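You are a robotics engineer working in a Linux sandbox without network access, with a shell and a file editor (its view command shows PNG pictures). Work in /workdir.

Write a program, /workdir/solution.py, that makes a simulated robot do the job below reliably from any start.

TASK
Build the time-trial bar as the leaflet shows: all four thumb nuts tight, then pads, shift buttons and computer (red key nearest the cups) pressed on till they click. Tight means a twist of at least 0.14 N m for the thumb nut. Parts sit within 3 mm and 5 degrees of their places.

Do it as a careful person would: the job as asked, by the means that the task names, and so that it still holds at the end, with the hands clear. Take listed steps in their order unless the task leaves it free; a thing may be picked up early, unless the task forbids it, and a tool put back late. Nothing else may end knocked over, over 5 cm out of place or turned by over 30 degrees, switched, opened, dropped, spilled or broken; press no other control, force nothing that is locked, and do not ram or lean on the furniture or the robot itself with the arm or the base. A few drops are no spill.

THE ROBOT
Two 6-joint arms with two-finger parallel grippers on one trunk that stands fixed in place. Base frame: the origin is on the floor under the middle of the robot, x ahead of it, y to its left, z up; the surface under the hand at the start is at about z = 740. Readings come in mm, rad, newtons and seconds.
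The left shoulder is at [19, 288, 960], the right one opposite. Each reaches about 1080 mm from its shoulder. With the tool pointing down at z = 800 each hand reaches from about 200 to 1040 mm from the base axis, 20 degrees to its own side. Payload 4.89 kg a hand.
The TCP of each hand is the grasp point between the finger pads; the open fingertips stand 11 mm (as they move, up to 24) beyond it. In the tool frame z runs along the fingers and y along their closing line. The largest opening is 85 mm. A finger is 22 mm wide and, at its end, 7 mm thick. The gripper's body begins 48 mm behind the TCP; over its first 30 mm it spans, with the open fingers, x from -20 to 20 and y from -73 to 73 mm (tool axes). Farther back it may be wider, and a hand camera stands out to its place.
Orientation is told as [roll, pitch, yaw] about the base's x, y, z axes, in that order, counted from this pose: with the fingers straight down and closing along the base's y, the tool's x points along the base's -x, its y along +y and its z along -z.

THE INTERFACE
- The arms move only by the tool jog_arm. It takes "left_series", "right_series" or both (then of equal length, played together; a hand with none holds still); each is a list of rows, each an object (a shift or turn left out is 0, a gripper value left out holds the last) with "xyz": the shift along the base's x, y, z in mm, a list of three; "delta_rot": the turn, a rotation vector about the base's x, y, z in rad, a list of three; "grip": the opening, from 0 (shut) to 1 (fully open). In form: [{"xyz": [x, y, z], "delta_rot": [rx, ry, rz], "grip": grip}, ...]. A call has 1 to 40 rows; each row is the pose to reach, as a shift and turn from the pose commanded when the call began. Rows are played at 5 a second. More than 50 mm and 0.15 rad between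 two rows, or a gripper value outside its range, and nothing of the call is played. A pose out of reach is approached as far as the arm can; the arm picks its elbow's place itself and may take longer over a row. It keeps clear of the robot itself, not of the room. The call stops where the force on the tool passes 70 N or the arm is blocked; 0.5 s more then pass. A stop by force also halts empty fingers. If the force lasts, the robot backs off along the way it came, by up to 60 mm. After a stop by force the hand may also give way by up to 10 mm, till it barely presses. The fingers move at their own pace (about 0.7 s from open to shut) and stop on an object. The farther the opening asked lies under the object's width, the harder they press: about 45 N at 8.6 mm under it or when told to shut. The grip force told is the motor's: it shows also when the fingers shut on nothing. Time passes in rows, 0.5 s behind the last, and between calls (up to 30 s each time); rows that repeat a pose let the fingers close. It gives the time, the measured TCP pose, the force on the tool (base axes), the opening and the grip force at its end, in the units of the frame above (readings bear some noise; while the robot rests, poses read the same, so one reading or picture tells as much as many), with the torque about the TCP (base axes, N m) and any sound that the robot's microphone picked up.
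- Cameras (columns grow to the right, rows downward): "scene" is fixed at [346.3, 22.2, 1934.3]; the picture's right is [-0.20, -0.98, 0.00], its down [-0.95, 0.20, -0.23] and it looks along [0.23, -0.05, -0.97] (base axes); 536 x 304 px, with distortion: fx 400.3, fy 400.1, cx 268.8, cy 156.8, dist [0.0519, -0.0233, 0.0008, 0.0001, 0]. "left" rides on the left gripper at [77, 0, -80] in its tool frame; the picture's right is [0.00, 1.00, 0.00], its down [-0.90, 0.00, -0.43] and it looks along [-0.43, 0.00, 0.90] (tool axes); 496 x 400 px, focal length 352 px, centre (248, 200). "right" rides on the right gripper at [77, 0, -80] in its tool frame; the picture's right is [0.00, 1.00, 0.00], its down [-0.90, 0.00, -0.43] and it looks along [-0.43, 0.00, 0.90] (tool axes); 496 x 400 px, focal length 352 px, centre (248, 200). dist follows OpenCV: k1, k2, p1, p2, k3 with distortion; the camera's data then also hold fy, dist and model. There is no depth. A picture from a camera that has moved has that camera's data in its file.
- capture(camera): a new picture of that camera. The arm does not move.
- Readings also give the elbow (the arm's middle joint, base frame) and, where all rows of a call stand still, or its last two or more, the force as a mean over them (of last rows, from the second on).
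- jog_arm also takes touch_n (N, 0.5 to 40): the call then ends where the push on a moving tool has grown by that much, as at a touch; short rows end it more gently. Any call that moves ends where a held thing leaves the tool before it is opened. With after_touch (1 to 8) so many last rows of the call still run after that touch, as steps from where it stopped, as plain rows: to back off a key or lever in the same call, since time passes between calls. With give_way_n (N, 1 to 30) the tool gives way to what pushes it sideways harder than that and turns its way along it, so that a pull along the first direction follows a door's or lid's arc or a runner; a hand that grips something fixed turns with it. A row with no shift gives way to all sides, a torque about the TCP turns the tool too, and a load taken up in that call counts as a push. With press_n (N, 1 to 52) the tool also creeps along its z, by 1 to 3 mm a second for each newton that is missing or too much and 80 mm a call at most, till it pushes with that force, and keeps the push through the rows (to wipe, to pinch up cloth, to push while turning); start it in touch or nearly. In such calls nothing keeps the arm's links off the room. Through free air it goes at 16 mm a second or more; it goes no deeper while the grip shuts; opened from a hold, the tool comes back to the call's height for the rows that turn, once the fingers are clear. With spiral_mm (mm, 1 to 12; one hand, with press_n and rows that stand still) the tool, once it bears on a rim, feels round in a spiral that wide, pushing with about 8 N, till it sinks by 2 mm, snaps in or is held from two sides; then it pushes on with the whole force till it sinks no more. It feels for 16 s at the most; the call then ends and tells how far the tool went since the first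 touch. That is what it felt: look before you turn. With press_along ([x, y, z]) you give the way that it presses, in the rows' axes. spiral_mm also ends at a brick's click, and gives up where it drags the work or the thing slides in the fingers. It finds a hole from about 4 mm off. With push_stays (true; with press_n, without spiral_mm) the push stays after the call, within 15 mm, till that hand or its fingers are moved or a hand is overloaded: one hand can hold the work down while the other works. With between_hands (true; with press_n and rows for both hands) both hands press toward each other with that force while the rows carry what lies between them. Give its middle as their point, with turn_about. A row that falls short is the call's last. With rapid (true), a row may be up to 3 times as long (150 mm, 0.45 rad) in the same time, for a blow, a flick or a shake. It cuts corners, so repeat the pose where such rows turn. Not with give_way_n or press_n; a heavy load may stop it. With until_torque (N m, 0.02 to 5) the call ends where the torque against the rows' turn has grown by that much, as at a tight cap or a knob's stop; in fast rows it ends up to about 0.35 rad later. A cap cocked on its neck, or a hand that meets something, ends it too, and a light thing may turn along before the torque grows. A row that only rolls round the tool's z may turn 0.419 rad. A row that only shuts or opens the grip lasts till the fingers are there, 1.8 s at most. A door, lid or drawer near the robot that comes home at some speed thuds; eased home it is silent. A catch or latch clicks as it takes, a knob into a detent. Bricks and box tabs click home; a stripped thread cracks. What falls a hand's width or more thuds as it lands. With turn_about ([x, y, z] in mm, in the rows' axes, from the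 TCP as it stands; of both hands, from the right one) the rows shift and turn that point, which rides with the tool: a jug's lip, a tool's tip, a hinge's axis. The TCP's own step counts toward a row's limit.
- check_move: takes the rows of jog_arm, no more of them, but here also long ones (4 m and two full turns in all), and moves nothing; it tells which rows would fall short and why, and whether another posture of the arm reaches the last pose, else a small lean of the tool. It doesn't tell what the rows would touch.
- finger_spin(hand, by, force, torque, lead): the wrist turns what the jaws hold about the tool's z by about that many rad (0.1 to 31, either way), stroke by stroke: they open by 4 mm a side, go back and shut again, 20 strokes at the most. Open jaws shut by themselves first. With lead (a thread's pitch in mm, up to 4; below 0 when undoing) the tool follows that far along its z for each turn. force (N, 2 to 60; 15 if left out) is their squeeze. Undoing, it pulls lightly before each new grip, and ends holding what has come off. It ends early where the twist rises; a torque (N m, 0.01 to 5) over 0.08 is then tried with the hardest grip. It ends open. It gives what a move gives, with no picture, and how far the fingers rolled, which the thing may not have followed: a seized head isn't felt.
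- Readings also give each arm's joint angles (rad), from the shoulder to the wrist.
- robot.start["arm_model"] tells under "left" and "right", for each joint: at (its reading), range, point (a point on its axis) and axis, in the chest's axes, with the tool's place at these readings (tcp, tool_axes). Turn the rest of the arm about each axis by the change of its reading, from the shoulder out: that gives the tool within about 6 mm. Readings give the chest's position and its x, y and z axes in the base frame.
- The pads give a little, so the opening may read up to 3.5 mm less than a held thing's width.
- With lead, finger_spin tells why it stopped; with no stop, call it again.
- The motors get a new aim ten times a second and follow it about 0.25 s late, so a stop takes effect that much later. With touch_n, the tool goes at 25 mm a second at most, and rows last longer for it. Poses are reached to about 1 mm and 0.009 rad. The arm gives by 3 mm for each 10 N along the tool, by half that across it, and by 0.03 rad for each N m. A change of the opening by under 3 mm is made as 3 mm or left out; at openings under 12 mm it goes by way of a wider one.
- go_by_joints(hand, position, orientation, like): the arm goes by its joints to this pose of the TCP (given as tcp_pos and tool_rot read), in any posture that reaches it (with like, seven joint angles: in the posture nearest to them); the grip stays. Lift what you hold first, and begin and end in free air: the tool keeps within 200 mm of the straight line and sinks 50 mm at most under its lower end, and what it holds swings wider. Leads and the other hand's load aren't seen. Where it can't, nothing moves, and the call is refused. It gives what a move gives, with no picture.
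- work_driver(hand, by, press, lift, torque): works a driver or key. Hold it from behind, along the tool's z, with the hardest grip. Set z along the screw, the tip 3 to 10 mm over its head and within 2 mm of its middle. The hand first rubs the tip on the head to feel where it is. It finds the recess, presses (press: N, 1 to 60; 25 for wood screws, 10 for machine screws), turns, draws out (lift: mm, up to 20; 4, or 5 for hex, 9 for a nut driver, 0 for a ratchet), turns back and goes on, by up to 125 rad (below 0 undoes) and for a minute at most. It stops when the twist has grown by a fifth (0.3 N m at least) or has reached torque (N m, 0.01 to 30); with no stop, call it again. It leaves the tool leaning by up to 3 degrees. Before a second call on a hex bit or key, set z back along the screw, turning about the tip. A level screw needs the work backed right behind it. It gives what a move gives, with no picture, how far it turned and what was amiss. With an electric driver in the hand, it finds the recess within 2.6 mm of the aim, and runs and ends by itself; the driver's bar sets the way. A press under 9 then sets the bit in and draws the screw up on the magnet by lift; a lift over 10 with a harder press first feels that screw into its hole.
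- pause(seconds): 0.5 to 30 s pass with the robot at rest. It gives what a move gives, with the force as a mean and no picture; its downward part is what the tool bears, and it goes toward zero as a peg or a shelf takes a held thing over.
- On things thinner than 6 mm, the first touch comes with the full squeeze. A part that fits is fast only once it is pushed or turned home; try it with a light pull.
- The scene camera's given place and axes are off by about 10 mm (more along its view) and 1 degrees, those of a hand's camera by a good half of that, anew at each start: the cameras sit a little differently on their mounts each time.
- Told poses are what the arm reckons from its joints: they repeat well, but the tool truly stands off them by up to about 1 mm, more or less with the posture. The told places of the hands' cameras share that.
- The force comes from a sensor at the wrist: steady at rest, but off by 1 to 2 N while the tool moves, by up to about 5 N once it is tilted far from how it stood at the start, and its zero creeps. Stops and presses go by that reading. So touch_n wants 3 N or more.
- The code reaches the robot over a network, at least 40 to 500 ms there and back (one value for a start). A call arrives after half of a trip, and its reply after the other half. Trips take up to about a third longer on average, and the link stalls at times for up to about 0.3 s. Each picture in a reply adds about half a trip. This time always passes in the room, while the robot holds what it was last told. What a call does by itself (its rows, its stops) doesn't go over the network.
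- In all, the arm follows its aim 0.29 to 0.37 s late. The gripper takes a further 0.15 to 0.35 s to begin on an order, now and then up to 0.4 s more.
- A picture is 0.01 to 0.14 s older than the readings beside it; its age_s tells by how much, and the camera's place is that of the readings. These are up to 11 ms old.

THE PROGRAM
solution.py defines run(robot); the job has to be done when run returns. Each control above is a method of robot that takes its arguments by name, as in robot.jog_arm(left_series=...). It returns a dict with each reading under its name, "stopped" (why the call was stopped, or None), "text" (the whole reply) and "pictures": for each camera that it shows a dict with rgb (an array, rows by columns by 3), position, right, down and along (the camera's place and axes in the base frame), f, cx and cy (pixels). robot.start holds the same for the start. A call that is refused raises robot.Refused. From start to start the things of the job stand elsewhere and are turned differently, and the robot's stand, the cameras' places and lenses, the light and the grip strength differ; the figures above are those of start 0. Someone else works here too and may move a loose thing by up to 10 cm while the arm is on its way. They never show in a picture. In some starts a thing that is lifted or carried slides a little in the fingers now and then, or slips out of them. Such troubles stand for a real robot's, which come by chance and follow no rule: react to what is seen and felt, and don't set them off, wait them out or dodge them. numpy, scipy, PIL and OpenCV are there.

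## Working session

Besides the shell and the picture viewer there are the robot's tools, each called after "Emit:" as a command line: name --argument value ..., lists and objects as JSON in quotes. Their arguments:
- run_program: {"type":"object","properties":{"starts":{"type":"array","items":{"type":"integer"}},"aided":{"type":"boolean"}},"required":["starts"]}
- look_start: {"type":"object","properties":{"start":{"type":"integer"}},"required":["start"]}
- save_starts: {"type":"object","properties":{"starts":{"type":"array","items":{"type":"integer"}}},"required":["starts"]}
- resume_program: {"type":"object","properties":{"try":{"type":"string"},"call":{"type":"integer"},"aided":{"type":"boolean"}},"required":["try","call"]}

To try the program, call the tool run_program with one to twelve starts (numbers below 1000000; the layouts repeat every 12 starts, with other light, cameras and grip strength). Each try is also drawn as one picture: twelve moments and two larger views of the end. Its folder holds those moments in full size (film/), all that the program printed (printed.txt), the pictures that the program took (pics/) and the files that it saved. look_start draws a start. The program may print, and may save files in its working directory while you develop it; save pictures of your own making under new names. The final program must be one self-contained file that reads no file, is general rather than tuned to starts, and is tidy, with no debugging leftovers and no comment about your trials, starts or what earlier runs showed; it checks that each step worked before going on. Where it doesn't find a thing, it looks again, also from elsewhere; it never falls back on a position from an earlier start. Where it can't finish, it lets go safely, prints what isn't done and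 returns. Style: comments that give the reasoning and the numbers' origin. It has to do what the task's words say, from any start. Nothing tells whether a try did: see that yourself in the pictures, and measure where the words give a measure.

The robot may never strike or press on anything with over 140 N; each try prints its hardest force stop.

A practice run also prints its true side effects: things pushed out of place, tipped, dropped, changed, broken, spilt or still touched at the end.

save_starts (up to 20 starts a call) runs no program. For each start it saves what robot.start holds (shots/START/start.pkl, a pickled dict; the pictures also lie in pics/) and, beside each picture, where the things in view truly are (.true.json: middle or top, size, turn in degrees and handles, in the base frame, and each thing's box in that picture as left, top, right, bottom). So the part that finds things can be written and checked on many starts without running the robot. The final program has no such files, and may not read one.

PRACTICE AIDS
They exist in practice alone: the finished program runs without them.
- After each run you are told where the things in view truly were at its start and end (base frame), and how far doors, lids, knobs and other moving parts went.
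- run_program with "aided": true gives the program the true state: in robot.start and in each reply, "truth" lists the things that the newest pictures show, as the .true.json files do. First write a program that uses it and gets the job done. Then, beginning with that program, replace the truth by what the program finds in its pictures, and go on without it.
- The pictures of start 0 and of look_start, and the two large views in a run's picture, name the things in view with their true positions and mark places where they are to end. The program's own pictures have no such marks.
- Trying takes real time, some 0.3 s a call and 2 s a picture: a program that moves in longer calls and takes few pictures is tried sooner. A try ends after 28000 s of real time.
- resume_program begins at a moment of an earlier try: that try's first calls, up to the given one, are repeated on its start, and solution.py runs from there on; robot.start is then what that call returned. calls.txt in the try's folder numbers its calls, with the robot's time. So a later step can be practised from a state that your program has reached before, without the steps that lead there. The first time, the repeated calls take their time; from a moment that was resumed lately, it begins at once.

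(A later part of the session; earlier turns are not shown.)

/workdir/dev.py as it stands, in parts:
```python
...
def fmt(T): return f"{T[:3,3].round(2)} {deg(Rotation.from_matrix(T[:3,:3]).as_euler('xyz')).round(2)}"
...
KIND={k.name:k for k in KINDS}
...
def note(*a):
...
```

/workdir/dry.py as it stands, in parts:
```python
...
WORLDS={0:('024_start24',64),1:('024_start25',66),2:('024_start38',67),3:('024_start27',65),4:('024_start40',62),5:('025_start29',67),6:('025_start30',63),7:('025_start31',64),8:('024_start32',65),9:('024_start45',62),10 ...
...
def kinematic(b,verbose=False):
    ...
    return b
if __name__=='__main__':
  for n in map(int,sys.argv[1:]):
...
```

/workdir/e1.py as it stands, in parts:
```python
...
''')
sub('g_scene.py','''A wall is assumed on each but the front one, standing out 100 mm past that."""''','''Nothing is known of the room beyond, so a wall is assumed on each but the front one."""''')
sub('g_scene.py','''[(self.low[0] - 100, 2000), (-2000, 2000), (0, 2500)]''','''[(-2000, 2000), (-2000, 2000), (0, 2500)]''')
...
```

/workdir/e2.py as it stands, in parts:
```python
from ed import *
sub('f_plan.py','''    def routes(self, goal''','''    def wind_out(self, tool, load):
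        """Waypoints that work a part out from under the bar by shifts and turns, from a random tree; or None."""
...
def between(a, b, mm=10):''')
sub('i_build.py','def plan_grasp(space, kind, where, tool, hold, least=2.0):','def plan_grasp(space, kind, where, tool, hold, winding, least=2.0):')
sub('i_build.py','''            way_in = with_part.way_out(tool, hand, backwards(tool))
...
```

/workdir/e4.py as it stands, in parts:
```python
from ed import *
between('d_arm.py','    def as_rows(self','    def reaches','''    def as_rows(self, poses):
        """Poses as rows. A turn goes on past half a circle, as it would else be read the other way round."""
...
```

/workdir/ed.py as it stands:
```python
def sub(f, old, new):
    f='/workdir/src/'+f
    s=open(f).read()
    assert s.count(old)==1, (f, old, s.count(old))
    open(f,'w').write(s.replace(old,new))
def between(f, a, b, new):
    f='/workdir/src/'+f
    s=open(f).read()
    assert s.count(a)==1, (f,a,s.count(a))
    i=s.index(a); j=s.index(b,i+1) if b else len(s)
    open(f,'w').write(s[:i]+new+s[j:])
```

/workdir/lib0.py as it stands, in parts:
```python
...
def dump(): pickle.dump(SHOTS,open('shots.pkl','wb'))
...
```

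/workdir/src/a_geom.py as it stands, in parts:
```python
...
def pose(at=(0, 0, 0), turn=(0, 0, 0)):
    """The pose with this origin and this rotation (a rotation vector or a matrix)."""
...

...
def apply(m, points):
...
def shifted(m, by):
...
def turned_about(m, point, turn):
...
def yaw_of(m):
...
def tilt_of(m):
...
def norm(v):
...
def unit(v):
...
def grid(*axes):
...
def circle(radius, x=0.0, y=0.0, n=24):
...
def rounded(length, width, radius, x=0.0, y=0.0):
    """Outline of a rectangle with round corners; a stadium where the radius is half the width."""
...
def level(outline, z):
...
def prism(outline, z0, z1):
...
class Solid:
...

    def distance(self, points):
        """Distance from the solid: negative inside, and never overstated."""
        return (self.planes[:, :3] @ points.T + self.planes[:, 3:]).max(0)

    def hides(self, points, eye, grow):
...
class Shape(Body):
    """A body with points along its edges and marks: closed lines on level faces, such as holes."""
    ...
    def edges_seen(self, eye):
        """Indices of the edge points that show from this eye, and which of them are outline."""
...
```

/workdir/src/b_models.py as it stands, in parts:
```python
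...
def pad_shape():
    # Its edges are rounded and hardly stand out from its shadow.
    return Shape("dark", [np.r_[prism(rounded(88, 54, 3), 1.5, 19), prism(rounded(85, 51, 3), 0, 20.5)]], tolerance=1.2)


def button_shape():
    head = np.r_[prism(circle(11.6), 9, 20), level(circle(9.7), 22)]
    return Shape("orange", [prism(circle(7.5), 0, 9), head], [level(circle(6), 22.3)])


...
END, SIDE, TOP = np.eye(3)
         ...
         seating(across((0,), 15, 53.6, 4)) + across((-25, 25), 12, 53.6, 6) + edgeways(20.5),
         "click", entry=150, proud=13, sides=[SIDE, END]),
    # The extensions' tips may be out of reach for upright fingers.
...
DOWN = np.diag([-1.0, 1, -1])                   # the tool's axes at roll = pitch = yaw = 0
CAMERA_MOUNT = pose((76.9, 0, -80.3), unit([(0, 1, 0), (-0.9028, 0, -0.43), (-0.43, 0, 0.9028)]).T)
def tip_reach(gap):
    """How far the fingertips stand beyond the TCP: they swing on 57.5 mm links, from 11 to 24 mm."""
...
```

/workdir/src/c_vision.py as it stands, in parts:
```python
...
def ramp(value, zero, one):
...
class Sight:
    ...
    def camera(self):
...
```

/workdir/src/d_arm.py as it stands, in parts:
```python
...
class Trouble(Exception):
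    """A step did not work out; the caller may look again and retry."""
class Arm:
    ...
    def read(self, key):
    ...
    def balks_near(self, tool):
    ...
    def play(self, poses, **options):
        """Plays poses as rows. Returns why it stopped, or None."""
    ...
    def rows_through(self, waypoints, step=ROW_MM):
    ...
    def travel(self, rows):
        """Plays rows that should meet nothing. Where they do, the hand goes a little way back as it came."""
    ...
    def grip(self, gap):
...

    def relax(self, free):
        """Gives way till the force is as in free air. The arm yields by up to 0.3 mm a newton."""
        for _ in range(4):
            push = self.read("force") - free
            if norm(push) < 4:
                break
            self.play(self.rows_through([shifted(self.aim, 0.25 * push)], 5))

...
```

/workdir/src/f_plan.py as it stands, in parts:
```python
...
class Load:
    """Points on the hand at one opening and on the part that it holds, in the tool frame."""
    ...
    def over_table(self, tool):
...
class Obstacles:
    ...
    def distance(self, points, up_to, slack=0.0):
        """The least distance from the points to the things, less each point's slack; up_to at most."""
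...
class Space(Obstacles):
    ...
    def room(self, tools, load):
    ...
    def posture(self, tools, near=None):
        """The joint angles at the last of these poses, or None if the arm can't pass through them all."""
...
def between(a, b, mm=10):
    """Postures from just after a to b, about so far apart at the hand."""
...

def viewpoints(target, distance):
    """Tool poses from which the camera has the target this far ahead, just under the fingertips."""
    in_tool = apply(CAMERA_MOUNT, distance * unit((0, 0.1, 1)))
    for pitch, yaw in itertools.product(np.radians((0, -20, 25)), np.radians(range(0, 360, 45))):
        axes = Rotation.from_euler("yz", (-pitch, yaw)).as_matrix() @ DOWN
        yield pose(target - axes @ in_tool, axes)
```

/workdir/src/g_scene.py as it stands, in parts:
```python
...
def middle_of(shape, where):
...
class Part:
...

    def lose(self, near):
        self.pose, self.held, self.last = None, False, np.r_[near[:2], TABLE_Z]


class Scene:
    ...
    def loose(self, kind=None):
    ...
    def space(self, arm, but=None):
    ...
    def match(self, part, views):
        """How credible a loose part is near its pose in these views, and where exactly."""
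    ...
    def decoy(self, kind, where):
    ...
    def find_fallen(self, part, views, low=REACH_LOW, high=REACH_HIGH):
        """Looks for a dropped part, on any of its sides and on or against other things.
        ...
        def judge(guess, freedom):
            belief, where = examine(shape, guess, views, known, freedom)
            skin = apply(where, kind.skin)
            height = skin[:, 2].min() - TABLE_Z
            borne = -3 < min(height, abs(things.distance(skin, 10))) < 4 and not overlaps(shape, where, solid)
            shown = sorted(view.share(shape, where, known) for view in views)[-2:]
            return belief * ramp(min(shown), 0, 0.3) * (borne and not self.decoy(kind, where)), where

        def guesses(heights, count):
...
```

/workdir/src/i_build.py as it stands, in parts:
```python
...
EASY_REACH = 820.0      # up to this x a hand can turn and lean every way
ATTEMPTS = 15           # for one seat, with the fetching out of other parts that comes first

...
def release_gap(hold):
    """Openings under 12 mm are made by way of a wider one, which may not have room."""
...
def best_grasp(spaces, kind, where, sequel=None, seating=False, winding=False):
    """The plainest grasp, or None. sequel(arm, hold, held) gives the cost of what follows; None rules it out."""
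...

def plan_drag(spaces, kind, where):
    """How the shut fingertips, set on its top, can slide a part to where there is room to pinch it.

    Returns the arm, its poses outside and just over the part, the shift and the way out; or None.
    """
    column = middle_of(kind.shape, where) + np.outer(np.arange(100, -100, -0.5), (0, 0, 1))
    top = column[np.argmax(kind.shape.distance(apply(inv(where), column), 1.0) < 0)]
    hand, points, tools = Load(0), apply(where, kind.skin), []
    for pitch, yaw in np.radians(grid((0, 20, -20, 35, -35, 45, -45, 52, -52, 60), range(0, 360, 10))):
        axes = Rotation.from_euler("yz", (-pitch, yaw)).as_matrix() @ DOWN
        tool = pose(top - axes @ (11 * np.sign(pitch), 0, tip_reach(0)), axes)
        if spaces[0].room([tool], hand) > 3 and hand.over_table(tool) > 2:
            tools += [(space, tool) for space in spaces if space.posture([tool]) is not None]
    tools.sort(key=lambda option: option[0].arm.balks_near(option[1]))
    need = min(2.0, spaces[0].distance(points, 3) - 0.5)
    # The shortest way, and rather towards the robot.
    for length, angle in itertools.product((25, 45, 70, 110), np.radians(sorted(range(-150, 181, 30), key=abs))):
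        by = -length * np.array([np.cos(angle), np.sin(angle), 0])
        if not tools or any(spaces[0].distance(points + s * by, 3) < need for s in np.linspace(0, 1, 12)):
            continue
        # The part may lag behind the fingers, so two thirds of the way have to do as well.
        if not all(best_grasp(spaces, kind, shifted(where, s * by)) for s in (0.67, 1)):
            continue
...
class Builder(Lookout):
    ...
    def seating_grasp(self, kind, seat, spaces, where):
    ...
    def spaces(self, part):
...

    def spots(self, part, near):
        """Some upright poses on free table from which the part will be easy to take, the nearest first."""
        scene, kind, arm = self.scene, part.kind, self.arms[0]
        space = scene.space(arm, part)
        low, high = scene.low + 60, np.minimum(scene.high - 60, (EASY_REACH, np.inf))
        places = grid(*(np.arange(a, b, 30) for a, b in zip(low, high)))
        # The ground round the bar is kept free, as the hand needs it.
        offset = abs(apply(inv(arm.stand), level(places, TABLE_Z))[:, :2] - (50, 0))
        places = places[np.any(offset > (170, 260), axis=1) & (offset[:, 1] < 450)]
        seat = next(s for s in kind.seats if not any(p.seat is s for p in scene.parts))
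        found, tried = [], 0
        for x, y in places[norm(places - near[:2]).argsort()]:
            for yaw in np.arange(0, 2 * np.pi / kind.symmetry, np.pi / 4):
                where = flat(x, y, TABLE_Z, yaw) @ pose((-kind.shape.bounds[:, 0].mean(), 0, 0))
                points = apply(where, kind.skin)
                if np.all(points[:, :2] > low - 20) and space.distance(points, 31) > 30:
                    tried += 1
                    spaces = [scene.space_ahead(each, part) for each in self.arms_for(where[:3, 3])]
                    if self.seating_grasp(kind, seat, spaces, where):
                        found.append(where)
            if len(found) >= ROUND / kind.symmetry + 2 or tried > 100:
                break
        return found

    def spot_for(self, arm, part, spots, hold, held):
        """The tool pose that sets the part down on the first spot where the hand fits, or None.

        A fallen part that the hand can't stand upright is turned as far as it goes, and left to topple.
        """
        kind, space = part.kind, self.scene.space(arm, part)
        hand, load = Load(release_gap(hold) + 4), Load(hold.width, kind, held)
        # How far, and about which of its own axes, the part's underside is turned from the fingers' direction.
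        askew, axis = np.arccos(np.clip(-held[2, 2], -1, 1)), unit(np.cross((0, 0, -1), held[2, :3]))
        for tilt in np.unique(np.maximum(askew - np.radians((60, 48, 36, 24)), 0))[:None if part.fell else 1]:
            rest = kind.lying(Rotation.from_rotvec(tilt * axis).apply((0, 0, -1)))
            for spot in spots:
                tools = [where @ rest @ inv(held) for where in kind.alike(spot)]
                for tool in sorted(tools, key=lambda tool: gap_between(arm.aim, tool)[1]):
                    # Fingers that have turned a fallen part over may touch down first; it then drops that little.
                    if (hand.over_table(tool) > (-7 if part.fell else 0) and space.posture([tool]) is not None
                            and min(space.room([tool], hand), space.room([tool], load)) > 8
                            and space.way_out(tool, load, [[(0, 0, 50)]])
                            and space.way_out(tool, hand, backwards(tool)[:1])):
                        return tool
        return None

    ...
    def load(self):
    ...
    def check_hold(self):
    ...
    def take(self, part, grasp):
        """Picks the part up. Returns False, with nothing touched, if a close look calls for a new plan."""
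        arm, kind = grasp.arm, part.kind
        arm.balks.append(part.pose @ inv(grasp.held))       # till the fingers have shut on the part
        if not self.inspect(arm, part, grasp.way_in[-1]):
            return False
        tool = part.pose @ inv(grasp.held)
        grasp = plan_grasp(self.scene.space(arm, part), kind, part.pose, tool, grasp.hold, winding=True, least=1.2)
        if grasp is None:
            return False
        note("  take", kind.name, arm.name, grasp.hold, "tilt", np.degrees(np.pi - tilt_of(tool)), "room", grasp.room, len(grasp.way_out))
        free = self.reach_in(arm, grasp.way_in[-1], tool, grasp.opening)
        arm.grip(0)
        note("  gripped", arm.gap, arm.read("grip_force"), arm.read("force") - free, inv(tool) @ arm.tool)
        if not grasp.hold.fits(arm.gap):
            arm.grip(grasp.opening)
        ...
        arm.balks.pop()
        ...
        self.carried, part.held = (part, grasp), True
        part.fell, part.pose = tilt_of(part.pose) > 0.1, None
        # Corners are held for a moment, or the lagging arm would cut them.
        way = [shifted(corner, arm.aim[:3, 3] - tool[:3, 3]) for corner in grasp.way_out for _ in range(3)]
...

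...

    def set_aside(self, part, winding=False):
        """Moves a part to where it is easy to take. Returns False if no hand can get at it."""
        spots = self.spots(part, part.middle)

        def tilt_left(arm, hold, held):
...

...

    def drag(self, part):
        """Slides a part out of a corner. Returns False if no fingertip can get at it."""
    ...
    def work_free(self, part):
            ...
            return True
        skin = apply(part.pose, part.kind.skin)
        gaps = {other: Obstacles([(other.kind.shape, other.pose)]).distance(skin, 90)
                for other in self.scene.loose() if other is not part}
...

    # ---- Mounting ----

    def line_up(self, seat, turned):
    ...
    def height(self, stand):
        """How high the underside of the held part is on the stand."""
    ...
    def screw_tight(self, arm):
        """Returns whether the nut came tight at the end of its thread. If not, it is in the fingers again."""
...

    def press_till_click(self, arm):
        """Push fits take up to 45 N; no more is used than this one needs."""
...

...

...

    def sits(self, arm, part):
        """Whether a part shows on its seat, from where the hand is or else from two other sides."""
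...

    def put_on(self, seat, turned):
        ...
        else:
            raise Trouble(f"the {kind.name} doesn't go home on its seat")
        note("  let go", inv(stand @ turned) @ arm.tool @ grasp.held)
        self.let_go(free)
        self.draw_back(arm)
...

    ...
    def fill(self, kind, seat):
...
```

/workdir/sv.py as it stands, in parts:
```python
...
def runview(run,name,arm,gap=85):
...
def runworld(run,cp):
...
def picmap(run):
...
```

View /workdir/v/a.png

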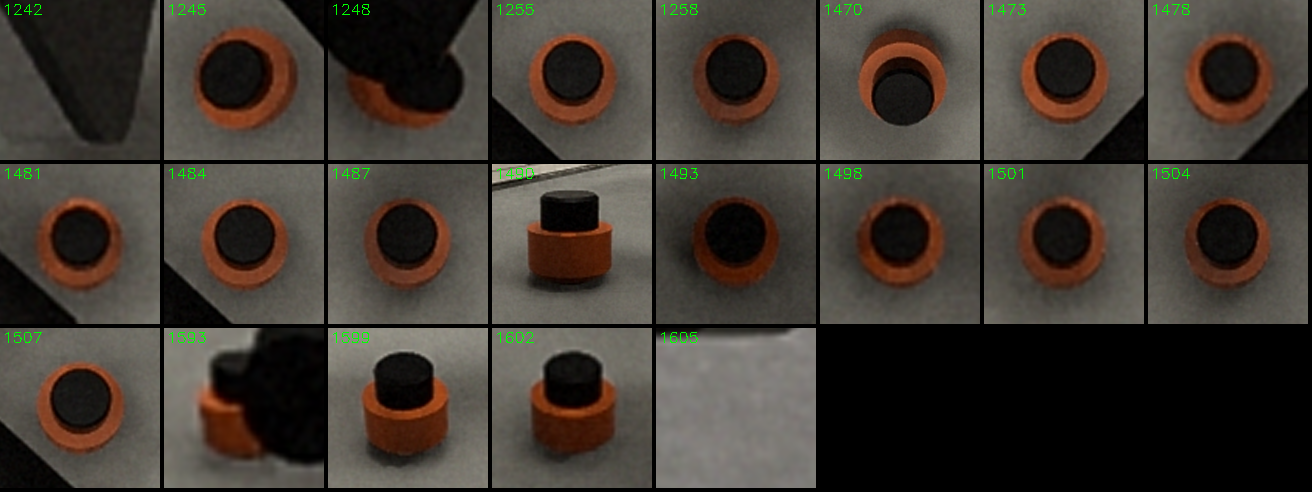

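```bash
cd /workdir && for f in runs/02[45]_*/log.txt runs/030_*/log.txt runs/034_*/log.txt; do awk '/STEP/{k=$4 $5} /lowered/&&k~/^pad/{printf "%s ",$4}' $f; done; echo; for f in runs/02[45]_*/log.txt runs/030_*/log.txt runs/034_*/log.txt; do awk '/STEP/{k=$4} /press .*snap/{printf "%s:%s ",substr(k,1,1),$4}' $f; done | tr ' ' '\n' | sort | uniq -c
python3 - <<'E'
from ed import *
sub('b_models.py','''    # Its edges are rounded and hardly stand out from its shadow.
    return Shape("dark", [np.r_[prism(rounded(88, 54, 3), 1.5, 19), prism(rounded(85, 51, 3), 0, 20.5)]], tolerance=1.2)
''','''    # Its edges are rounded and hardly stand out from its shadow. Underneath is a pocket for the nuts.
    return Shape("dark", [np.r_[prism(rounded(88, 54, 3), 1.5, 19), prism(rounded(85, 51, 3), 0, 20.5)]],
                 [level(rounded(70.5, 26.5, 0.5), 0)], tolerance=1.2)
''')
sub('b_models.py','''    return Shape("orange", [prism(circle(7.5), 0, 9), head], [level(circle(6), 22.3)])''',
'''    # The stem is black, and hides all but the rim of a button that stands on its head.
    return Shape("orange", [prism(circle(8), 0, 9), head], [level(circle(6), 22.3)],
                 back=("orange", prism(circle(10, n=10), 11, 17)))''')
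sub('b_models.py','''"click", entry=150, proud=13, sides=[SIDE, END]),''','''"click", entry=150, proud=6, sides=[SIDE, END, TOP]),''')
E
cat t63.py drops.py | head -70
```

```text
2.63 -0.51 4.68 1.10 1.77 0.96 2.20 4.60 1.66 0.66 1.79 12.80 12.94 12.22 12.48 14.23 14.42 12.20 13.27 1.14 1.27 1.41 13.66 12.89 12.27 11.69 12.14 12.65 15.29 15.00 11.89 11.75 11.83 12.28 12.56 12.22 12.40 12.21 11.84 
      1 c:20
      3 c:28
      5 p:28
      7 p:36
      1 p:44
      4 s:20
      4 s:28
      1 s:36
from drops import *
dev.note=lambda *a:None
ims=[];extra=[];ps=None
for s,i,d,b,part,views in cases(map(int,sys.argv[2:])):
    if s!=ps: extra=[];ps=s
    for k,T in extra:
        q=next(p for p in b.scene.parts if p.kind is k and p.pose is None and p is not part);q.pose=T
    t0=time.time();bel,where=b.scene.find_fallen(part,views,part.last[:2]-300,part.last[:2]+300)
    if where is not None:
        part.pose=where
        if bel>.7: extra.append((part.kind,where))
        v=best_views(views,part.kind.shape,part.pose,b.scene.shapes(views[0].arm,part),1)[0]
        h=28 if part.kind.radius<15 else 70
        ims.append(label(cv2.resize(crop(v,[(part.kind.shape,part.pose)],part.middle,h,3 if h<30 else 2),(170,170)),f'{s}/{i} {bel:.2f}'))
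        print(s,i,d['kind'],f'{bel:.2f}',(inv(b.arms[0].stand)@np.r_[part.middle,1])[:3].round(),int(deg(tilt_of(part.pose))),f'{time.time()-t0:.0f}s',flush=True)
    else: print(s,i,d['kind'],'NONE',flush=True)
sheet(ims,7,f'v/{sys.argv[1]}.png')
from sv import *
import dev,sys
NM={'tall red riser':'red riser','short silver riser':'silver riser','blue bridge':'bridge','bar extension':'extension','white arm cup':'cup','thumb nut':'thumb nut','grey arm pad':'pad','orange shift button':'shift button','bike computer':'computer'}
def mkview(arm,told,gap,rgb):
    cam=told@CAMERA_MOUNT;arm.reading=dict(arm.reading);arm.reading[arm.name+'_finger_gap']=gap
    return View(dict(position=cam[:3,3],right=cam[:3,0],down=cam[:3,1],along=cam[:3,2],rgb=rgb),arm)
def cases(starts=(50,51,54,57)):
    for s in starts:
        D=pickle.load(open(f'runs/028_start{s}/drops.pkl','rb'));cp=glob.glob(f'runs/028_start{s}/cp*.pkl')[0].split('cp')[-1][:-4]
        b=runworld(f'028_start{s}',cp)
        for i,d in enumerate(D):
            restore(b,d['state']);arms={a.name:a for a in b.arms}
            for p in b.scene.parts: p.fell=False
            part=next(p for p in b.scene.parts if p.last is not None and p.pose is None and p.kind.name==d["kind"]);part.fell=True
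            yield s,i,d,b,part,[mkview(arms[n],*v) for n,*v in d['views']]
def crop(v,items,at,half=60,sc=2):
    im=overlay(v,items,sc=sc,flip=False);u,w=((v.project(np.array([at],float))[0])*sc).astype(int);h=half*sc
    im=cv2.copyMakeBorder(im,h,h,h,h,0);u=np.clip(u,0,im.shape[1]-2*h);w=np.clip(w,0,im.shape[0]-2*h)
    return np.ascontiguousarray(im[w:w+2*h,u:u+2*h][::-1,::-1])
def label(im,t): cv2.putText(im,t,(3,14),0,.45,(0,0,255),1,cv2.LINE_AA);return im
```

```bash
cd /workdir && for f in runs/0[23]*_*/log.txt; do awk '/gripped/{if($5>m)m=$5} END{if(m)printf "%.0f ",m}' $f; done; echo; grep -h -A3 "STEP pad" -A30 runs/03[04]_*/log.txt | grep -B1 -E "press .*snap" | cut -c1-100 | head -50; cat ed.py
```

```text
48 46 52 48 48 50 48 60 60 55 46 52 47 48 50 55 49 45 47 52 47 49 46 48 52 44 54 44 57 58 45 46 55 58 50 
[763 1848s]   press 20 135.13 [-0.8  2.2 19. ] 
[764 1850s]   press 28 134.13 [-4.9  3.9 27.3] snap
--
[796 1894s]   press 28 134.77 [-2.8 -2.9 27.5] 
[797 1896s]   press 36 133.57 [-5.7 -6.7 37.5] snap
--
[651 1645s]   press 28 135.51 [-3.4 -2.7 26.5] 
[652 1647s]   press 36 134.20 [-7.6 -4.7 35.6] snap
--
[710 1738s]   press 36 136.73 [-6.   2.  36.1] 
[711 1740s]   press 44 135.43 [-9.4  4.9 44.3] snap
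--
[559 1511s]   press 20 135.33 [-4.4 -3.1 19.3] 
[560 1513s]   press 28 134.13 [-6.7 -4.4 29. ] snap
--
[631 1629s]   press 28 134.16 [-4.4  2.1 27. ] 
[632 1631s]   press 36 133.27 [-6.2  2.8 36.2] snap
--
[837 1841s]   press 20 135.28 [-4.4  2.1 19.1] 
[838 1843s]   press 28 134.28 [-11.5   5.2  28.4] snap
--
[1139 2420s]   press 20 134.81 [-2.8  2.5 19.3] 
[1140 2422s]   press 28 133.81 [-7.9  4.2 27.8] snap
--
[1207 2508s]   press 28 134.97 [-5.7 -1.8 28.3] 
[1208 2510s]   press 36 133.87 [-9.1 -4.  36.3] snap
--
[764 2004s]   press 28 134.98 [-7.1  0.4 26.2] 
[765 2006s]   press 36 134.08 [-11.7   2.   36.1] snap
def sub(f, old, new):
    f='/workdir/src/'+f
    s=open(f).read()
    assert s.count(old)==1, (f, old, s.count(old))
    open(f,'w').write(s.replace(old,new))
def between(f, a, b, new):
    f='/workdir/src/'+f
    s=open(f).read()
    assert s.count(a)==1, (f,a,s.count(a))
    i=s.index(a); j=s.index(b,i+1) if b else len(s)
    open(f,'w').write(s[:i]+new+s[j:])
```

```bash
cd /workdir && python3 - <<'E'
from ed import *
sub('b_models.py','entry=150, proud=6,','entry=150, proud=7,')
sub('g_scene.py','''            return belief * ramp(min(shown), 0, 0.3) * (borne and not self.decoy(kind, where)), where
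''','''            # A pad's outline is the same either way up, so a pose that also explains marks counts for more.
            index, outline = shape.edges_seen(apply(inv(where), views[-1].camera[:3, 3]))
            belief *= 1 + 0.5 * np.average(shape.is_mark[index], weights=shape.lengths[index] * (outline | shape.is_mark[index]))
            return belief * ramp(min(shown), 0, 0.3) * (borne and not self.decoy(kind, where)), where
''')
sub('f_plan.py','''def viewpoints(target, distance):
    """Tool poses from which the camera has the target this far ahead, just under the fingertips."""
    in_tool = apply(CAMERA_MOUNT, distance * unit((0, 0.1, 1)))
    for pitch, yaw in itertools.product(np.radians((0, -20, 25)), np.radians(range(0, 360, 45))):
        axes = Rotation.from_euler("yz", (-pitch, yaw)).as_matrix() @ DOWN
        yield pose(target - axes @ in_tool, axes)
''','''def leanings(pitches, yaw_step):
    """The tool's axes at these pitches about the closing line, all round the vertical; in degrees."""
    return Rotation.from_euler("yz", grid(pitches, range(0, 360, yaw_step)) * (-1, 1), degrees=True).as_matrix() @ DOWN


def touching(point, axes):
    """The tool pose that has the lowest corner of the shut fingertips on the point."""
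    return pose(point - axes @ (-11 * np.clip(axes[2, 0] / 0.1, -1, 1), 0, tip_reach(0)), axes)


def viewpoints(target, distance):
    """Tool poses from which the camera has the target this far ahead, just under the fingertips."""
    in_tool = apply(CAMERA_MOUNT, distance * unit((0, 0.1, 1)))
    return [pose(target - axes @ in_tool, axes) for axes in leanings((0, -20, 25), 45)]
''')
between('i_build.py','def plan_drag(spaces, kind, where):','''    need = min(2.0, spaces[0].distance(points, 3) - 0.5)''','''def pressure_points(kind, where):
    """Points on a part's top that lie well inside its footprint, so that a push doesn't tip it; the middle first."""
    skin = apply(where, kind.skin)
    foot = skin[skin[:, 2] < skin[:, 2].min() + 1.5]
    middle, tops = (foot.min(0) + foot.max(0)) / 2, []
    for place in [middle, *(0.3 * middle + 0.7 * foot[np.argmax(foot[:, :2] @ way)] for way in circle(1, n=8))]:
        column = place + np.outer(np.arange(100, 0, -0.5), (0, 0, 1))
        inside = column[kind.shape.distance(apply(inv(where), column), 1.0) < 0]
        if len(inside) and all(norm(inside[0] - top) > 8 for top in tops):
            tops.append(inside[0])
    return tops


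def plan_drag(spaces, kind, where):
    """How the shut fingertips, set on its top, can slide a part to where there is room to pinch it.

    Returns the arm, its poses outside and just over the part, the shift and the way out; or None.
    """
    hand, points, tools = Load(0), apply(where, kind.skin), []
    for top in pressure_points(kind, where):
        for axes in leanings((0, 20, -20, 35, -35, 45, -45, 52, -52, 60, 68), 10):
            tool = touching(top, axes)
            if spaces[0].room([tool], hand) > 3 and hand.over_table(tool) > 2:
                tools += [(space, tool) for space in spaces if space.posture([tool]) is not None]
    tools.sort(key=lambda option: option[0].arm.balks_near(option[1]))
''')
sub('i_build.py','''    def spots(self, part, near):
        """Some upright poses on free table from which the part will be easy to take, the nearest first."""''','''    def spots(self, part, near, blocked=None):
        """Some upright poses on free table from which the part will be easy to take, the nearest first.

        They are well away from the other part, if one is blocked by it.
        """''')
sub('i_build.py','''                if np.all(points[:, :2] > low - 20) and space.distance(points, 31) > 30:
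''','''                if (np.all(points[:, :2] > low - 20) and space.distance(points, 31) > 30
                        and (blocked is None or blocked.distance(points) > ELBOW_ROOM + 10)):
''')
sub('g_scene.py','''    def lose(self, near):''','''    def distance(self, points):
        return self.kind.shape.distance(apply(inv(self.pose), points), 200).min()

    def lose(self, near):''')
sub('i_build.py','''ATTEMPTS = 15 ''','''ELBOW_ROOM = 90.0       # mm round a part within which another may be in the hand's way
ATTEMPTS = 15 ''')
sub('i_build.py','''                    # Fingers that have turned a fallen part over may touch down first; it then drops that little.
                    if (hand.over_table(tool) > (-7 if part.fell else 0) and space.posture([tool]) is not None
''','''                    # Where the part has been turned over or has slid, the fingers may touch down first by a little.
                    if (hand.over_table(tool) > -8 and space.posture([tool]) is not None
''')
sub('i_build.py','''    def set_aside(self, part, winding=False):
        """Moves a part to where it is easy to take. Returns False if no hand can get at it."""
        spots = self.spots(part, part.middle)
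''','''    def set_aside(self, part, winding=False, blocked=None):
        """Moves a part to where it is easy to take. Returns False if no hand can get at it."""
        spots = self.spots(part, part.middle, blocked)
''')
between('i_build.py','''        skin = apply(part.pose, part.kind.skin)
        gaps =''','''
    # ---- Mounting ----''','''        gaps = {other: part.distance(apply(other.pose, other.kind.skin)) for other in self.scene.loose() if other is not part}
        return (any(self.set_aside(other, blocked=part) for other in sorted(gaps, key=gaps.get) if gaps[other] < ELBOW_ROOM)
                or self.drag(part))
''')
sub('i_build.py','''        part.fell, part.pose = tilt_of(part.pose) > 0.1, None
''','''        part.fell, part.pose, part.searches = tilt_of(part.pose) > 0.1, None, 0
''')
between('i_build.py','''    def press_till_click(self, arm):''','''    def sits(self, arm, part):''','''    def press_till_click(self, arm, most):
        """Presses harder step by step, so that no more force is used than this fit needs."""
        def clicked():
            return "click" in arm.heard or "snap" in arm.heard

        for force in range(12, most + 1, 8):
            if not clicked():
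                arm.play([arm.aim] * 6, press_n=force, press_along=[0, 0, -1])
                note("  press", force, self.height(arm.stand), arm.read("force"), arm.heard)
        return clicked()

    def press_home(self, free):
        """Returns whether the part has clicked in. If not, it is in the fingers again."""
        part, grasp = self.carried
        arm = grasp.arm
        # Push fits take up to 45 N, but the pinch slips at about that; the rest is done on the part's top.
        if self.press_till_click(arm, 36):
            return True
        arm.relax(free)
        pinch = arm.aim
        over = touching(apply(pinch @ grasp.held, (0, 0, part.kind.shape.bounds[-1, 2] + 4)), pinch[:3, :3])
        arm.move_fingers(release_gap(grasp.hold), over)
        arm.play([shifted(over, (0, 0, -z)) for z in range(1, 9)], touch_n=4)
        if self.press_till_click(arm, 52):
            return True
        arm.travel(arm.rows_through([over], 5))
        arm.move_fingers(release_gap(grasp.hold), pinch)
        self.check_hold()
        return False

    def fasten(self, free):
        part, grasp = self.carried
        if part.kind.fastening == "screw":
            grasp.arm.relax(free)
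            return self.screw_tight(grasp.arm)
        return part.kind.fastening == "stack" or self.press_home(free)

''')
sub('d_arm.py','''    def relax(self, free):''','''    def move_fingers(self, gap, to):
        """Opens the fingers, takes them to a pose close by and shuts them there."""
        self.grip(gap)
        self.travel(self.rows_through([to], 5))
        self.grip(0)

    def relax(self, free):''')
sub('i_build.py','''        else:
            raise Trouble(f"the {kind.name} doesn't go home on its seat")
''','''        else:
            part.fell = True        # it may be the wrong way up, and is to be looked at afresh
            raise Trouble(f"the {kind.name} doesn't go home on its seat")
''')
E
cat > t73.py <<'E'
from sv import *
import dev
def test(run,cp,calls,kind,near,r=60):
    b=runworld(run,cp);pm=picmap(run)
    views=[runview(run,pm[k],b.arms[0 if 'left' in pm[k] else 1]) for k in calls]
    part=min(b.scene.loose(KIND[kind]),key=lambda p:norm(p.middle[:2]-near[2:] if len(near)>2 else p.middle[:2]-near[:2]));part.pose=None;part.fell=True
    t0=time.time();bel,w=b.scene.find_fallen(part,views,np.array(near[:2])-r,np.array(near[:2])+r);part.pose=w
    print(run,calls,kind,f'{bel:.2f}',fmt(w),[round(b.scene.match(part,[v])[0],2) for v in views],f'{time.time()-t0:.0f}s',flush=True)
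pm=picmap('034_start72');print([k for k in pm if 860<k<885]);pm=picmap('034_start77');print([k for k in pm if 785<k<812])
test('034_start72',845,[k for k in picmap('034_start72') if 863<k<873],'pad',(526,-147),300)
test('034_start72',845,[k for k in picmap('034_start72') if 873<k<879],'pad',(526,-147),90)
for c in ([1242,1245],[1242,1245,1248],[1255,1258],[1484,1487],[1490,1493],[1599,1602]):
    test('034_start73',1215,c,'shift button',(764,185))
E
python3 t73.py; grep -E "confirm pad|STEP pad" runs/034_start77/log.txt | head
```

```text
[869, 872, 875, 878, 881]
[796, 799, 802, 805, 808]
034_start72 [869, 872] pad 1.19 [ 525.95 -147.17  760.72] [-179.95   -0.04  -30.07] [np.float64(1.0), np.float64(1.0)] 1s
034_start72 [875, 878] pad 1.17 [ 525.61 -147.08  760.76] [-179.76   -0.19  -30.14] [np.float64(1.0), np.float64(0.96)] 1s
034_start73 [1242, 1245] shift button 0.11 [766.27 185.69 751.53] [169.34  90.    84.76] [np.float64(0.0), np.float64(0.21)] 7s
034_start73 [1242, 1245, 1248] shift button 0.96 [764.54 184.63 762.55] [179.99  -0.01  92.24] [np.float64(0.0), np.float64(0.94), np.float64(0.95)] 2s
034_start73 [1255, 1258] shift button 0.93 [764.62 185.14 762.67] [-180.     -0.06 -162.12] [np.float64(0.92), np.float64(0.89)] 2s
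034_start73 [1484, 1487] shift button 0.89 [764.81 184.98 762.75] [-179.95   -0.03  119.28] [np.float64(0.95), np.float64(0.89)] 9s
034_start73 [1490, 1493] shift button 0.85 [764.7  185.05 764.53] [-179.98   -0.     14.59] [np.float64(0.52), np.float64(0.74)] 10s
034_start73 [1599, 1602] shift button 0.99 [765.06 184.41 763.55] [-179.99    0.01   -7.06] [np.float64(0.98), np.float64(0.94)] 2s
[727 1949s] STEP pad [  0.  55. 134.]
[772 2014s] STEP pad [  0. -55. 134.]
[805 2076s]   confirm pad 0.88 [ 809.96 -372.91  740.07] [-0.03 -0.04 40.11]
```

```bash
cd /workdir && (python3 t63.py a 50 51 > o1.txt & python3 t63.py b 54 57 > o2.txt; wait); cat o1.txt o2.txt | paste - - 
```

```text
50 0 red riser 1.07 [-134.  -86.   10.] 0 0s	50 1 cup 0.72 [-172.  159.   10.] 0 20s
50 2 thumb nut 1.10 [ -89. -260.    6.] 0 3s	50 3 cup 1.02 [-163. -230.   10.] 0 1s
50 4 pad 0.78 [ 82. 262.  24.] 20 26s	50 5 bridge 0.96 [108. -57.  11.] 4 36s
50 6 shift button NONE	50 7 computer 0.99 [ 196. -137.   12.] 0 1s
50 8 silver riser 0.88 [  20. -163.    5.] 0 22s	50 9 pad 0.92 [ 123. -144.   20.] 11 30s
50 10 silver riser 1.05 [-67. 195.   5.] 0 1s	51 0 computer 0.98 [ 189. -131.    9.] 179 2s
51 1 thumb nut 1.09 [-135. -218.   11.] 3 21s	51 2 thumb nut 0.99 [ -9. 143.   9.] 90 18s
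51 3 silver riser 1.05 [ 131. -400.    5.] 0 1s	51 4 thumb nut 1.10 [-81. -19.   6.] 0 1s
51 5 pad 0.96 [ -49. -321.   10.] 0 2s	51 6 red riser 0.95 [111. 223.  10.] 0 1s
51 7 red riser 1.03 [-150. -346.   11.] 0 1s	51 8 bridge 1.05 [135.  -6.   6.] 0 2s
51 9 shift button 0.97 [ 22. 108.  12.] 81 22s	51 10 cup 0.32 [-95. -32.  30.] 14 19s
51 11 pad 0.43 [183.  71.  47.] 98 22s	51 12 thumb nut 1.05 [-96. 387.   6.] 0 2s
54 0 cup 1.02 [ -30. -260.   10.] 0 1s	54 1 shift button 0.91 [167. 294.  11.] 90 3s
54 2 thumb nut 1.10 [-189.   58.    6.] 0 3s	54 3 thumb nut 1.07 [-122. -280.   10.] 89 2s
54 4 thumb nut 0.99 [-82. 124.   6.] 0 2s	54 5 silver riser 1.05 [-178. -244.    5.] 0 1s
54 6 silver riser 1.04 [-191.  238.    5.] 0 1s	54 7 thumb nut 1.08 [-13. -38.  15.] 1 12s
54 8 bridge 0.93 [123.  -6.   9.] 1 1s	54 9 shift button 0.65 [-66.  31.  12.] 89 12s
54 10 red riser 1.07 [ 125. -161.   10.] 0 1s	54 11 computer 1.00 [ 192. -260.    9.] 179 1s
54 12 pad 0.95 [198. 251.  10.] 0 1s	57 0 bridge 1.05 [151. -25.   5.] 0 2s
57 1 extension 1.00 [ 150. -280.   43.] 0 3s	57 2 thumb nut 1.05 [ -83. -184.    6.] 0 2s
57 3 cup 1.03 [ -79. -308.    9.] 0 1s	57 4 computer 0.86 [  85. -250.   18.] 165 24s
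57 5 shift button NONE	57 6 thumb nut 1.10 [ 88. -11.   6.] 0 4s
57 7 cup 0.98 [176. 323.  10.] 0 1s	57 8 pad 0.96 [ 106. -375.   10.] 0 2s
57 9 thumb nut 1.08 [-13.  91.  10.] 89 2s	57 10 shift button 0.96 [ 108. -205.   12.] 92 12s
57 11 red riser 1.04 [-118. -155.   16.] 9 20s	57 12 thumb nut 0.69 [-104. -162.   35.] 10 16s
57 13 silver riser 1.07 [  87. -351.    5.] 0 1s	57 14 extension 0.46 [ 56.  -1. 118.] 3 54s
```

```bash
cd /workdir && cat > t74.py <<'E'
from dry import *
import io,contextlib
seed=int(sys.argv[1]);rng=np.random.default_rng(seed);tend=time.time()+float(sys.argv[2]);tot=hard=bad=0
while time.time()<tend:
    n=int(rng.integers(12));b=runworld(*WORLDS[n]);sc=b.scene
    S=b.arms[0].stand
    near=[p for p in sc.loose() if np.all(abs(apply(inv(S),p.middle)[:2]-(50,0))<(260,330))]
    part=near[rng.integers(len(near))];kind=part.kind;step=KINDS.index(kind)
    for k in KINDS[:step]:
        for p,s in zip([p for p in sc.parts if p.kind is k],k.seats): p.pose=None;p.seat=s
    same=[p for p in sc.parts if p.kind is kind and p is not part];order=list(kind.seats)
    for p,s in zip(same,order): p.pose=None;p.seat=s
    seat=order[-1];p0=part.pose
    for _ in range(30):
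        a=rng.uniform(0,7);d=rng.uniform(20,100);T=shifted(turned_about(p0,middle_of(kind.shape,p0),(0,0,rng.normal()*.25)),(d*np.cos(a),d*np.sin(a),0))
        if sc.space(b.arms[0],part).distance(apply(T,kind.skin),5)>1: break
    else: continue
    part.pose=T;tot+=1
    if b.seating_grasp(kind,seat,b.spaces(part),T): continue
    hard+=1;kinematic(b);t0=time.time();o=io.StringIO();ok=True
    with contextlib.redirect_stdout(o):
        try: b.fill(kind,seat)
        except Trouble as e: ok=False
    bad+=not ok;rel=inv(S)@T
    print('ok ' if ok else 'BAD',n,kind.name,rel[:2,3].round(),round(deg(yaw_of(rel))),'drags',o.getvalue().count('drag'),'asides',o.getvalue().count('>'),'troubles',o.getvalue().count('TROUBLE'),f'{time.time()-t0:.0f}s',flush=True)
    if not ok: pickle.dump((n,sc.parts.index(part),T),open(f'v/bad_{seed}_{bad}.pkl','wb'))
print('total',tot,'hard',hard,'bad',bad)
E
(OMP_NUM_THREADS=1 timeout 570 python3 t74.py 1 420 > o1.txt 2>&1 & OMP_NUM_THREADS=1 timeout 570 python3 t74.py 2 420 > o2.txt 2>&1; wait); cat o1.txt o2.txt
```

```text
ok  11 extension [-40. 279.] -7 drags 0 asides 1 troubles 0 3s
ok  0 thumb nut [-92.  21.] 21 drags 0 asides 1 troubles 0 1s
ok  5 thumb nut [-38. 115.] -28 drags 0 asides 1 troubles 0 4s
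ok  0 thumb nut [-63.  -7.] -8 drags 0 asides 1 troubles 0 2s
ok  8 thumb nut [ -34. -132.] -4 drags 0 asides 1 troubles 0 1s
BAD 6 thumb nut [ 1. 84.] -13 drags 29 asides 1 troubles 14 100s
ok  11 thumb nut [-34. 200.] 14 drags 0 asides 1 troubles 0 2s
ok  8 thumb nut [-32. 193.] 7 drags 0 asides 1 troubles 0 2s
ok  9 pad [ 77. 155.] 176 drags 2 asides 0 troubles 0 27s
ok  0 thumb nut [-83.  19.] -25 drags 0 asides 1 troubles 0 1s
ok  10 extension [  72. -185.] -8 drags 2 asides 1 troubles 0 23s
```

```bash
cd /workdir; echo o1; cat o1.txt; echo o2; cat o2.txt; ls v/bad_*; pgrep -fa t74; nproc; uptime
```

```text
o1
ok  11 extension [-40. 279.] -7 drags 0 asides 1 troubles 0 3s
ok  0 thumb nut [-92.  21.] 21 drags 0 asides 1 troubles 0 1s
ok  5 thumb nut [-38. 115.] -28 drags 0 asides 1 troubles 0 4s
ok  0 thumb nut [-63.  -7.] -8 drags 0 asides 1 troubles 0 2s
ok  8 thumb nut [ -34. -132.] -4 drags 0 asides 1 troubles 0 1s
BAD 6 thumb nut [ 1. 84.] -13 drags 29 asides 1 troubles 14 100s
ok  11 thumb nut [-34. 200.] 14 drags 0 asides 1 troubles 0 2s
ok  8 thumb nut [-32. 193.] 7 drags 0 asides 1 troubles 0 2s
ok  9 pad [ 77. 155.] 176 drags 2 asides 0 troubles 0 27s
ok  0 thumb nut [-83.  19.] -25 drags 0 asides 1 troubles 0 1s
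o2
ok  10 extension [  72. -185.] -8 drags 2 asides 1 troubles 0 23s
v/bad_1_1.pkl
2
 02:17:47 up 16:52,  0 users,  load average: 0.06, 0.66, 0.84
```

```bash
cd /workdir && grep -H "MOVED" runs/0[23]*/log.txt | cut -c1-140; ls -d runs/0[23]*/ | wc -l
python3 - <<'E'
s=open('/workdir/t74.py').read()
s=s.replace("import io,contextlib","import io,contextlib,signal\nclass TO(Exception): pass\ndef h(*a): raise TO()\nsignal.signal(signal.SIGALRM,h)")
s=s.replace("        try: b.fill(kind,seat)\n        except Trouble as e: ok=False\n","        try: signal.alarm(100);b.fill(kind,seat)\n        except (Trouble,TO) as e: ok=False\n        signal.alarm(0)\n")
s=s.replace("pickle.dump((n,sc.parts.index(part),T)","pickle.dump((n,sc.parts.index(part),T,o.getvalue())")
open('/workdir/t74.py','w').write(s)
E
(OMP_NUM_THREADS=1 timeout 570 python3 t74.py 1 440 > o1.txt 2>&1 & OMP_NUM_THREADS=1 timeout 570 python3 t74.py 2 440 > o2.txt 2>&1; wait); cat o1.txt o2.txt
```

```text
runs/020_start26/log.txt:[81 184s]   MOVED red riser 0.99 [ 69.72 -60.1    0.53] [ 0.03 -0.01  0.31]
runs/020_start26/log.txt:[342 1131s]   MOVED thumb nut 0.80 [-3.85 -2.25 -1.1 ] [ 0.01 -0.04 30.87]
runs/020_start28/log.txt:[154 381s]   MOVED silver riser 0.87 [-35.19 -42.97   0.08] [0.01 0.02 3.95]
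runs/020_start28/log.txt:[466 1789s]   MOVED pad 0.66 [ 7.14 -0.8   0.15] [-0.   -0.   -0.15]
runs/020_start28/log.txt:[468 1794s]   MOVED pad 0.78 [ 7.23 -0.92  0.32] [0.   0.04 0.01]
runs/020_start34/log.txt:[124 320s]   MOVED silver riser 0.78 [ 45.28 -35.66  -0.28] [-0.09  0.07 -3.  ]
runs/024_start27/log.txt:[150 518s]   MOVED cup 0.89 [57.79 16.83 -0.94] [ -0.32   0.01 179.75]
runs/024_start31/log.txt:[111 271s]   MOVED red riser 0.98 [70.52 40.32  0.95] [ 0.12 -0.03  1.29]
runs/024_start32/log.txt:[70 154s]   MOVED red riser 0.96 [ 74.94 -11.29   0.26] [0.14 0.09 0.07]
runs/024_start45/log.txt:[108 234s]   MOVED red riser 1.00 [-26.59  52.13   0.12] [ -0.01   0.03 176.69]
runs/025_start30/log.txt:[86 231s]   MOVED red riser 0.96 [33.77 38.9  -0.17] [0.06 0.03 1.19]
runs/025_start35/log.txt:[96 258s]   MOVED red riser 0.84 [  8.33 -66.46  -0.28] [   0.08   -0.09 -159.37]
runs/028_start50/log.txt:[3049 1246s]   MOVED red riser 0.98 [-42.47 -16.66   0.25] [  0.17  -0.22 -15.  ]
runs/028_start54/log.txt:[1318 770s]   MOVED silver riser 0.96 [0.63 4.85 0.19] [-0.02 -0.11 -6.11]
runs/030_start63/log.txt:[890 2046s]   MOVED shift button 1.00 [-13.13   8.53  10.35] [-84.86 -89.97  -0.24]
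runs/030_start65/log.txt:[473 960s]   MOVED thumb nut 1.00 [-52.98 -30.57  -0.73] [ -0.04  -0.01 -19.33]
runs/030_start66/log.txt:[384 607s]   MOVED cup 0.73 [ 29.22 -76.09   0.03] [ 0.22 -0.16 -3.64]
runs/034_start72/log.txt:[463 700s]   MOVED cup 0.98 [ 3.09 57.83 -0.18] [ 0.03 -0.03 -3.38]
runs/034_start73/log.txt:[686 1117s]   MOVED cup 0.87 [ -9.76 -18.34   0.23] [  0.06  -0.2  -10.39]
runs/034_start73/log.txt:[801 1253s]   MOVED pad 0.93 [ 53.03 -10.84   1.16] [-0.03  0.26 15.35]
runs/034_start73/log.txt:[1543 3213s]   MOVED shift button 1.00 [ 2.15 -5.35 24.25] [-177.47  -18.57 -174.78]
runs/034_start80/log.txt:[154 241s]   MOVED red riser 0.79 [-13.11  30.22  -0.28] [0.24 0.05 3.46]
runs/034_start80/log.txt:[159 265s]   MOVED red riser 1.00 [-11.32  29.25  -0.69] [-0.18 -0.11  2.55]
49
ok  11 extension [-40. 279.] -7 drags 0 asides 1 troubles 0 4s
ok  0 thumb nut [-92.  21.] 21 drags 0 asides 1 troubles 0 2s
ok  5 thumb nut [-38. 115.] -28 drags 0 asides 1 troubles 0 5s
ok  0 thumb nut [-63.  -7.] -8 drags 0 asides 1 troubles 0 3s
ok  8 thumb nut [ -34. -132.] -4 drags 0 asides 1 troubles 0 2s
BAD 6 thumb nut [ 1. 84.] -13 drags 21 asides 1 troubles 10 100s
ok  11 thumb nut [-34. 200.] 14 drags 0 asides 1 troubles 0 2s
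ok  8 thumb nut [-32. 193.] 7 drags 0 asides 1 troubles 0 2s
ok  9 pad [ 77. 155.] 176 drags 2 asides 0 troubles 0 33s
ok  0 thumb nut [-83.  19.] -25 drags 0 asides 1 troubles 0 2s
BAD 4 thumb nut [ 116. -100.] -2 drags 2 asides 0 troubles 0 100s
ok  1 thumb nut [-14. 198.] 6 drags 0 asides 1 troubles 0 2s
ok  0 extension [  24. -259.] -12 drags 0 asides 1 troubles 0 4s
BAD 7 shift button [ 22. 187.] 11 drags 2 asides 0 troubles 1 100s
ok  7 thumb nut [ 223. -121.] -26 drags 6 asides 0 troubles 0 20s
ok  7 extension [  63. -175.] -16 drags 2 asides 1 troubles 0 32s
ok  11 extension [ 61. 219.] -7 drags 0 asides 1 troubles 0 4s
ok  0 thumb nut [-65. -66.] 10 drags 0 asides 1 troubles 0 2s
ok  5 silver riser [149. 161.] 66 drags 0 asides 1 troubles 0 6s
ok  11 thumb nut [-74.  69.] 5 drags 0 asides 1 troubles 0 3s
ok  9 thumb nut [-50. 111.] 1 drags 3 asides 1 troubles 0 72s
total 56 hard 21 bad 3
ok  10 extension [  72. -185.] -8 drags 2 asides 1 troubles 0 30s
BAD 2 thumb nut [98. 54.] -18 drags 1 asides 0 troubles 0 100s
BAD 9 thumb nut [ 115. -115.] 13 drags 3 asides 1 troubles 0 100s
ok  11 thumb nut [-18. 119.] -9 drags 0 asides 1 troubles 0 3s
ok  7 thumb nut [ 220. -110.] 10 drags 6 asides 0 troubles 0 22s
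ok  8 red riser [ 83. -89.] 64 drags 0 asides 1 troubles 0 3s
BAD 10 shift button [27. 86.] -16 drags 2 asides 0 troubles 1 100s
BAD 2 thumb nut [119.  67.] 13 drags 1 asides 0 troubles 0 100s
total 33 hard 8 bad 4
```

```bash
cd /workdir && cat > t75.py <<'E'
from dry import *
def setup(f):
    n,i,T=pickle.load(open(f,'rb'))[:3];b=runworld(*WORLDS[n]);sc=b.scene;part=sc.parts[i];kind=part.kind
    for k in KINDS[:KINDS.index(kind)]:
        for p,s in zip([p for p in sc.parts if p.kind is k],k.seats): p.pose=None;p.seat=s
    for p,s in zip([p for p in sc.parts if p.kind is kind and p is not part],kind.seats): p.pose=None;p.seat=s
    part.pose=T;return b,part,kind.seats[-1]
if __name__=='__main__':
  for f in sorted(glob.glob('v/bad_*.pkl')):
    print(f,pickle.load(open(f,'rb'))[3][:400].replace('\n',' | '))
    b,part,seat=setup(f);kind,where=part.kind,part.pose;spaces=b.spaces(part);S=b.arms[0].stand
    hand=Load(0);t0=time.time();n=m=0
    for top in pressure_points(kind,where):
        for axes in leanings((0, 20, -20, 35, -35, 45, -45, 52, -52, 60, 68), 10):
            tool=touching(top,axes)
            if spaces[0].room([tool], hand) > 3 and hand.over_table(tool) > 2: n+=1;m+=sum(s.posture([tool]) is not None for s in spaces)
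    t1=time.time();g=best_grasp(spaces,kind,where);t2=time.time()
    rng=np.random.default_rng(0);k=l=0;top=pressure_points(kind,where)[0]
    for _ in range(1500):
        lean=rng.uniform(0,1.25);a,r=rng.uniform(0,2*np.pi,2);axes=Rotation.from_euler('zyz',(r,lean,a)).as_matrix()@DOWN
        tool=pose(top-axes@(-11*np.clip(axes[2,0]/.1,-1,1),-7*np.clip(axes[2,1]/.1,-1,1),tip_reach(0)),axes)
        if spaces[0].room([tool], hand) > 3 and hand.over_table(tool) > 2: k+=1;l+=sum(s.posture([tool]) is not None for s in spaces)
    print('  ',kind.name,'stand',S[:2,3].round(),(inv(S)@where)[:2,3].round(),len(pressure_points(kind,where)),'clear',n,'reach',m,f'{t1-t0:.1f}s grasp',g is not None,f'{t2-t1:.1f}s; random',k,l,len(hand.points),flush=True)
E
python3 t75.py
```

```text
v/bad_1_1.pkl     drag thumb nut [701.69  -0.76 740.53] [ -0.    -0.01 -13.01] None | >    drag thumb nut [701.69  -0.76 740.53] [ -0.    -0.01 -13.01] None |     drag thumb nut [701.69  -0.76 740.53] [ -0.    -0.01 -13.01] None | Trying again: no hand can get at the thumb nut. |       TROUBLE no hand can get at the thumb nut [798.77  96.32 867.67] [180.  25.  45.] 85.00 [0. 0. 0.] |     drag thumb nut [701.69  -0.76 740
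   thumb nut stand [701. -85.] [ 1. 84.] 1 clear 0 reach 0 0.4s grasp False 1.7s; random 0 0 1642
v/bad_1_2.pkl     drag pad [ 771.62 -106.54  739.04] [-0.1  -0.13 78.54] None |     drag pad [ 771.62 -106.54  739.04] [-0.1  -0.13 78.54] None | 
   thumb nut stand [700.  16.] [ 116. -100.] 1 clear 0 reach 0 0.4s grasp False 1.5s; random 8 1 1642
v/bad_1_3.pkl     drag shift button [673.25 250.92 740.06] [-0.01  0.01 11.24] None |     drag shift button [673.25 250.92 740.06] [-0.01  0.01 11.24] None | Trying again: no hand can get at the shift button. |       TROUBLE no hand can get at the shift button [594.11 250.92 833.24] [180.  25. 180.] 85.00 [0. 0. 0.] | 
   shift button stand [652.  64.] [ 22. 187.] 1 clear 3 reach 3 0.2s grasp False 1.0s; random 7 6 1642
v/bad_2_1.pkl     drag thumb nut [646.33 117.42 740.29] [ -0.     0.02 -18.18] None | 
   thumb nut stand [549.  64.] [98. 54.] 1 clear 7 reach 8 0.3s grasp False 1.5s; random 6 6 1642
v/bad_2_2.pkl     drag pad [657.05 122.32 740.26] [  0.07  -0.11 169.97] None |     drag pad [657.05 122.32 740.26] [  0.07  -0.11 169.97] None | >    drag pad [657.05 122.32 740.26] [  0.07  -0.11 169.97] None | 
   thumb nut stand [600.  13.] [ 115. -115.] 1 clear 13 reach 18 0.4s grasp True 0.3s; random 84 108 1642
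v/bad_2_3.pkl     drag shift button [576.6    2.13 740.2 ] [  0.01   0.02 -15.71] None |     drag shift button [576.6    2.13 740.2 ] [  0.01   0.02 -15.71] None | Trying again: no hand can get at the shift button. |       TROUBLE no hand can get at the shift button [439.27   2.12 872.31] [-180.   25. -180.] 85.00 [0. 0. 0.] | 
   shift button stand [550. -84.] [27. 86.] 1 clear 1 reach 1 0.5s grasp False 1.7s; random 2 1 1642
v/bad_2_4.pkl     drag thumb nut [667.23 130.19 740.29] [-0.    0.02 12.86] None | 
   thumb nut stand [549.  64.] [119.  67.] 1 clear 4 reach 4 0.3s grasp False 1.3s; random 10 9 1642
```

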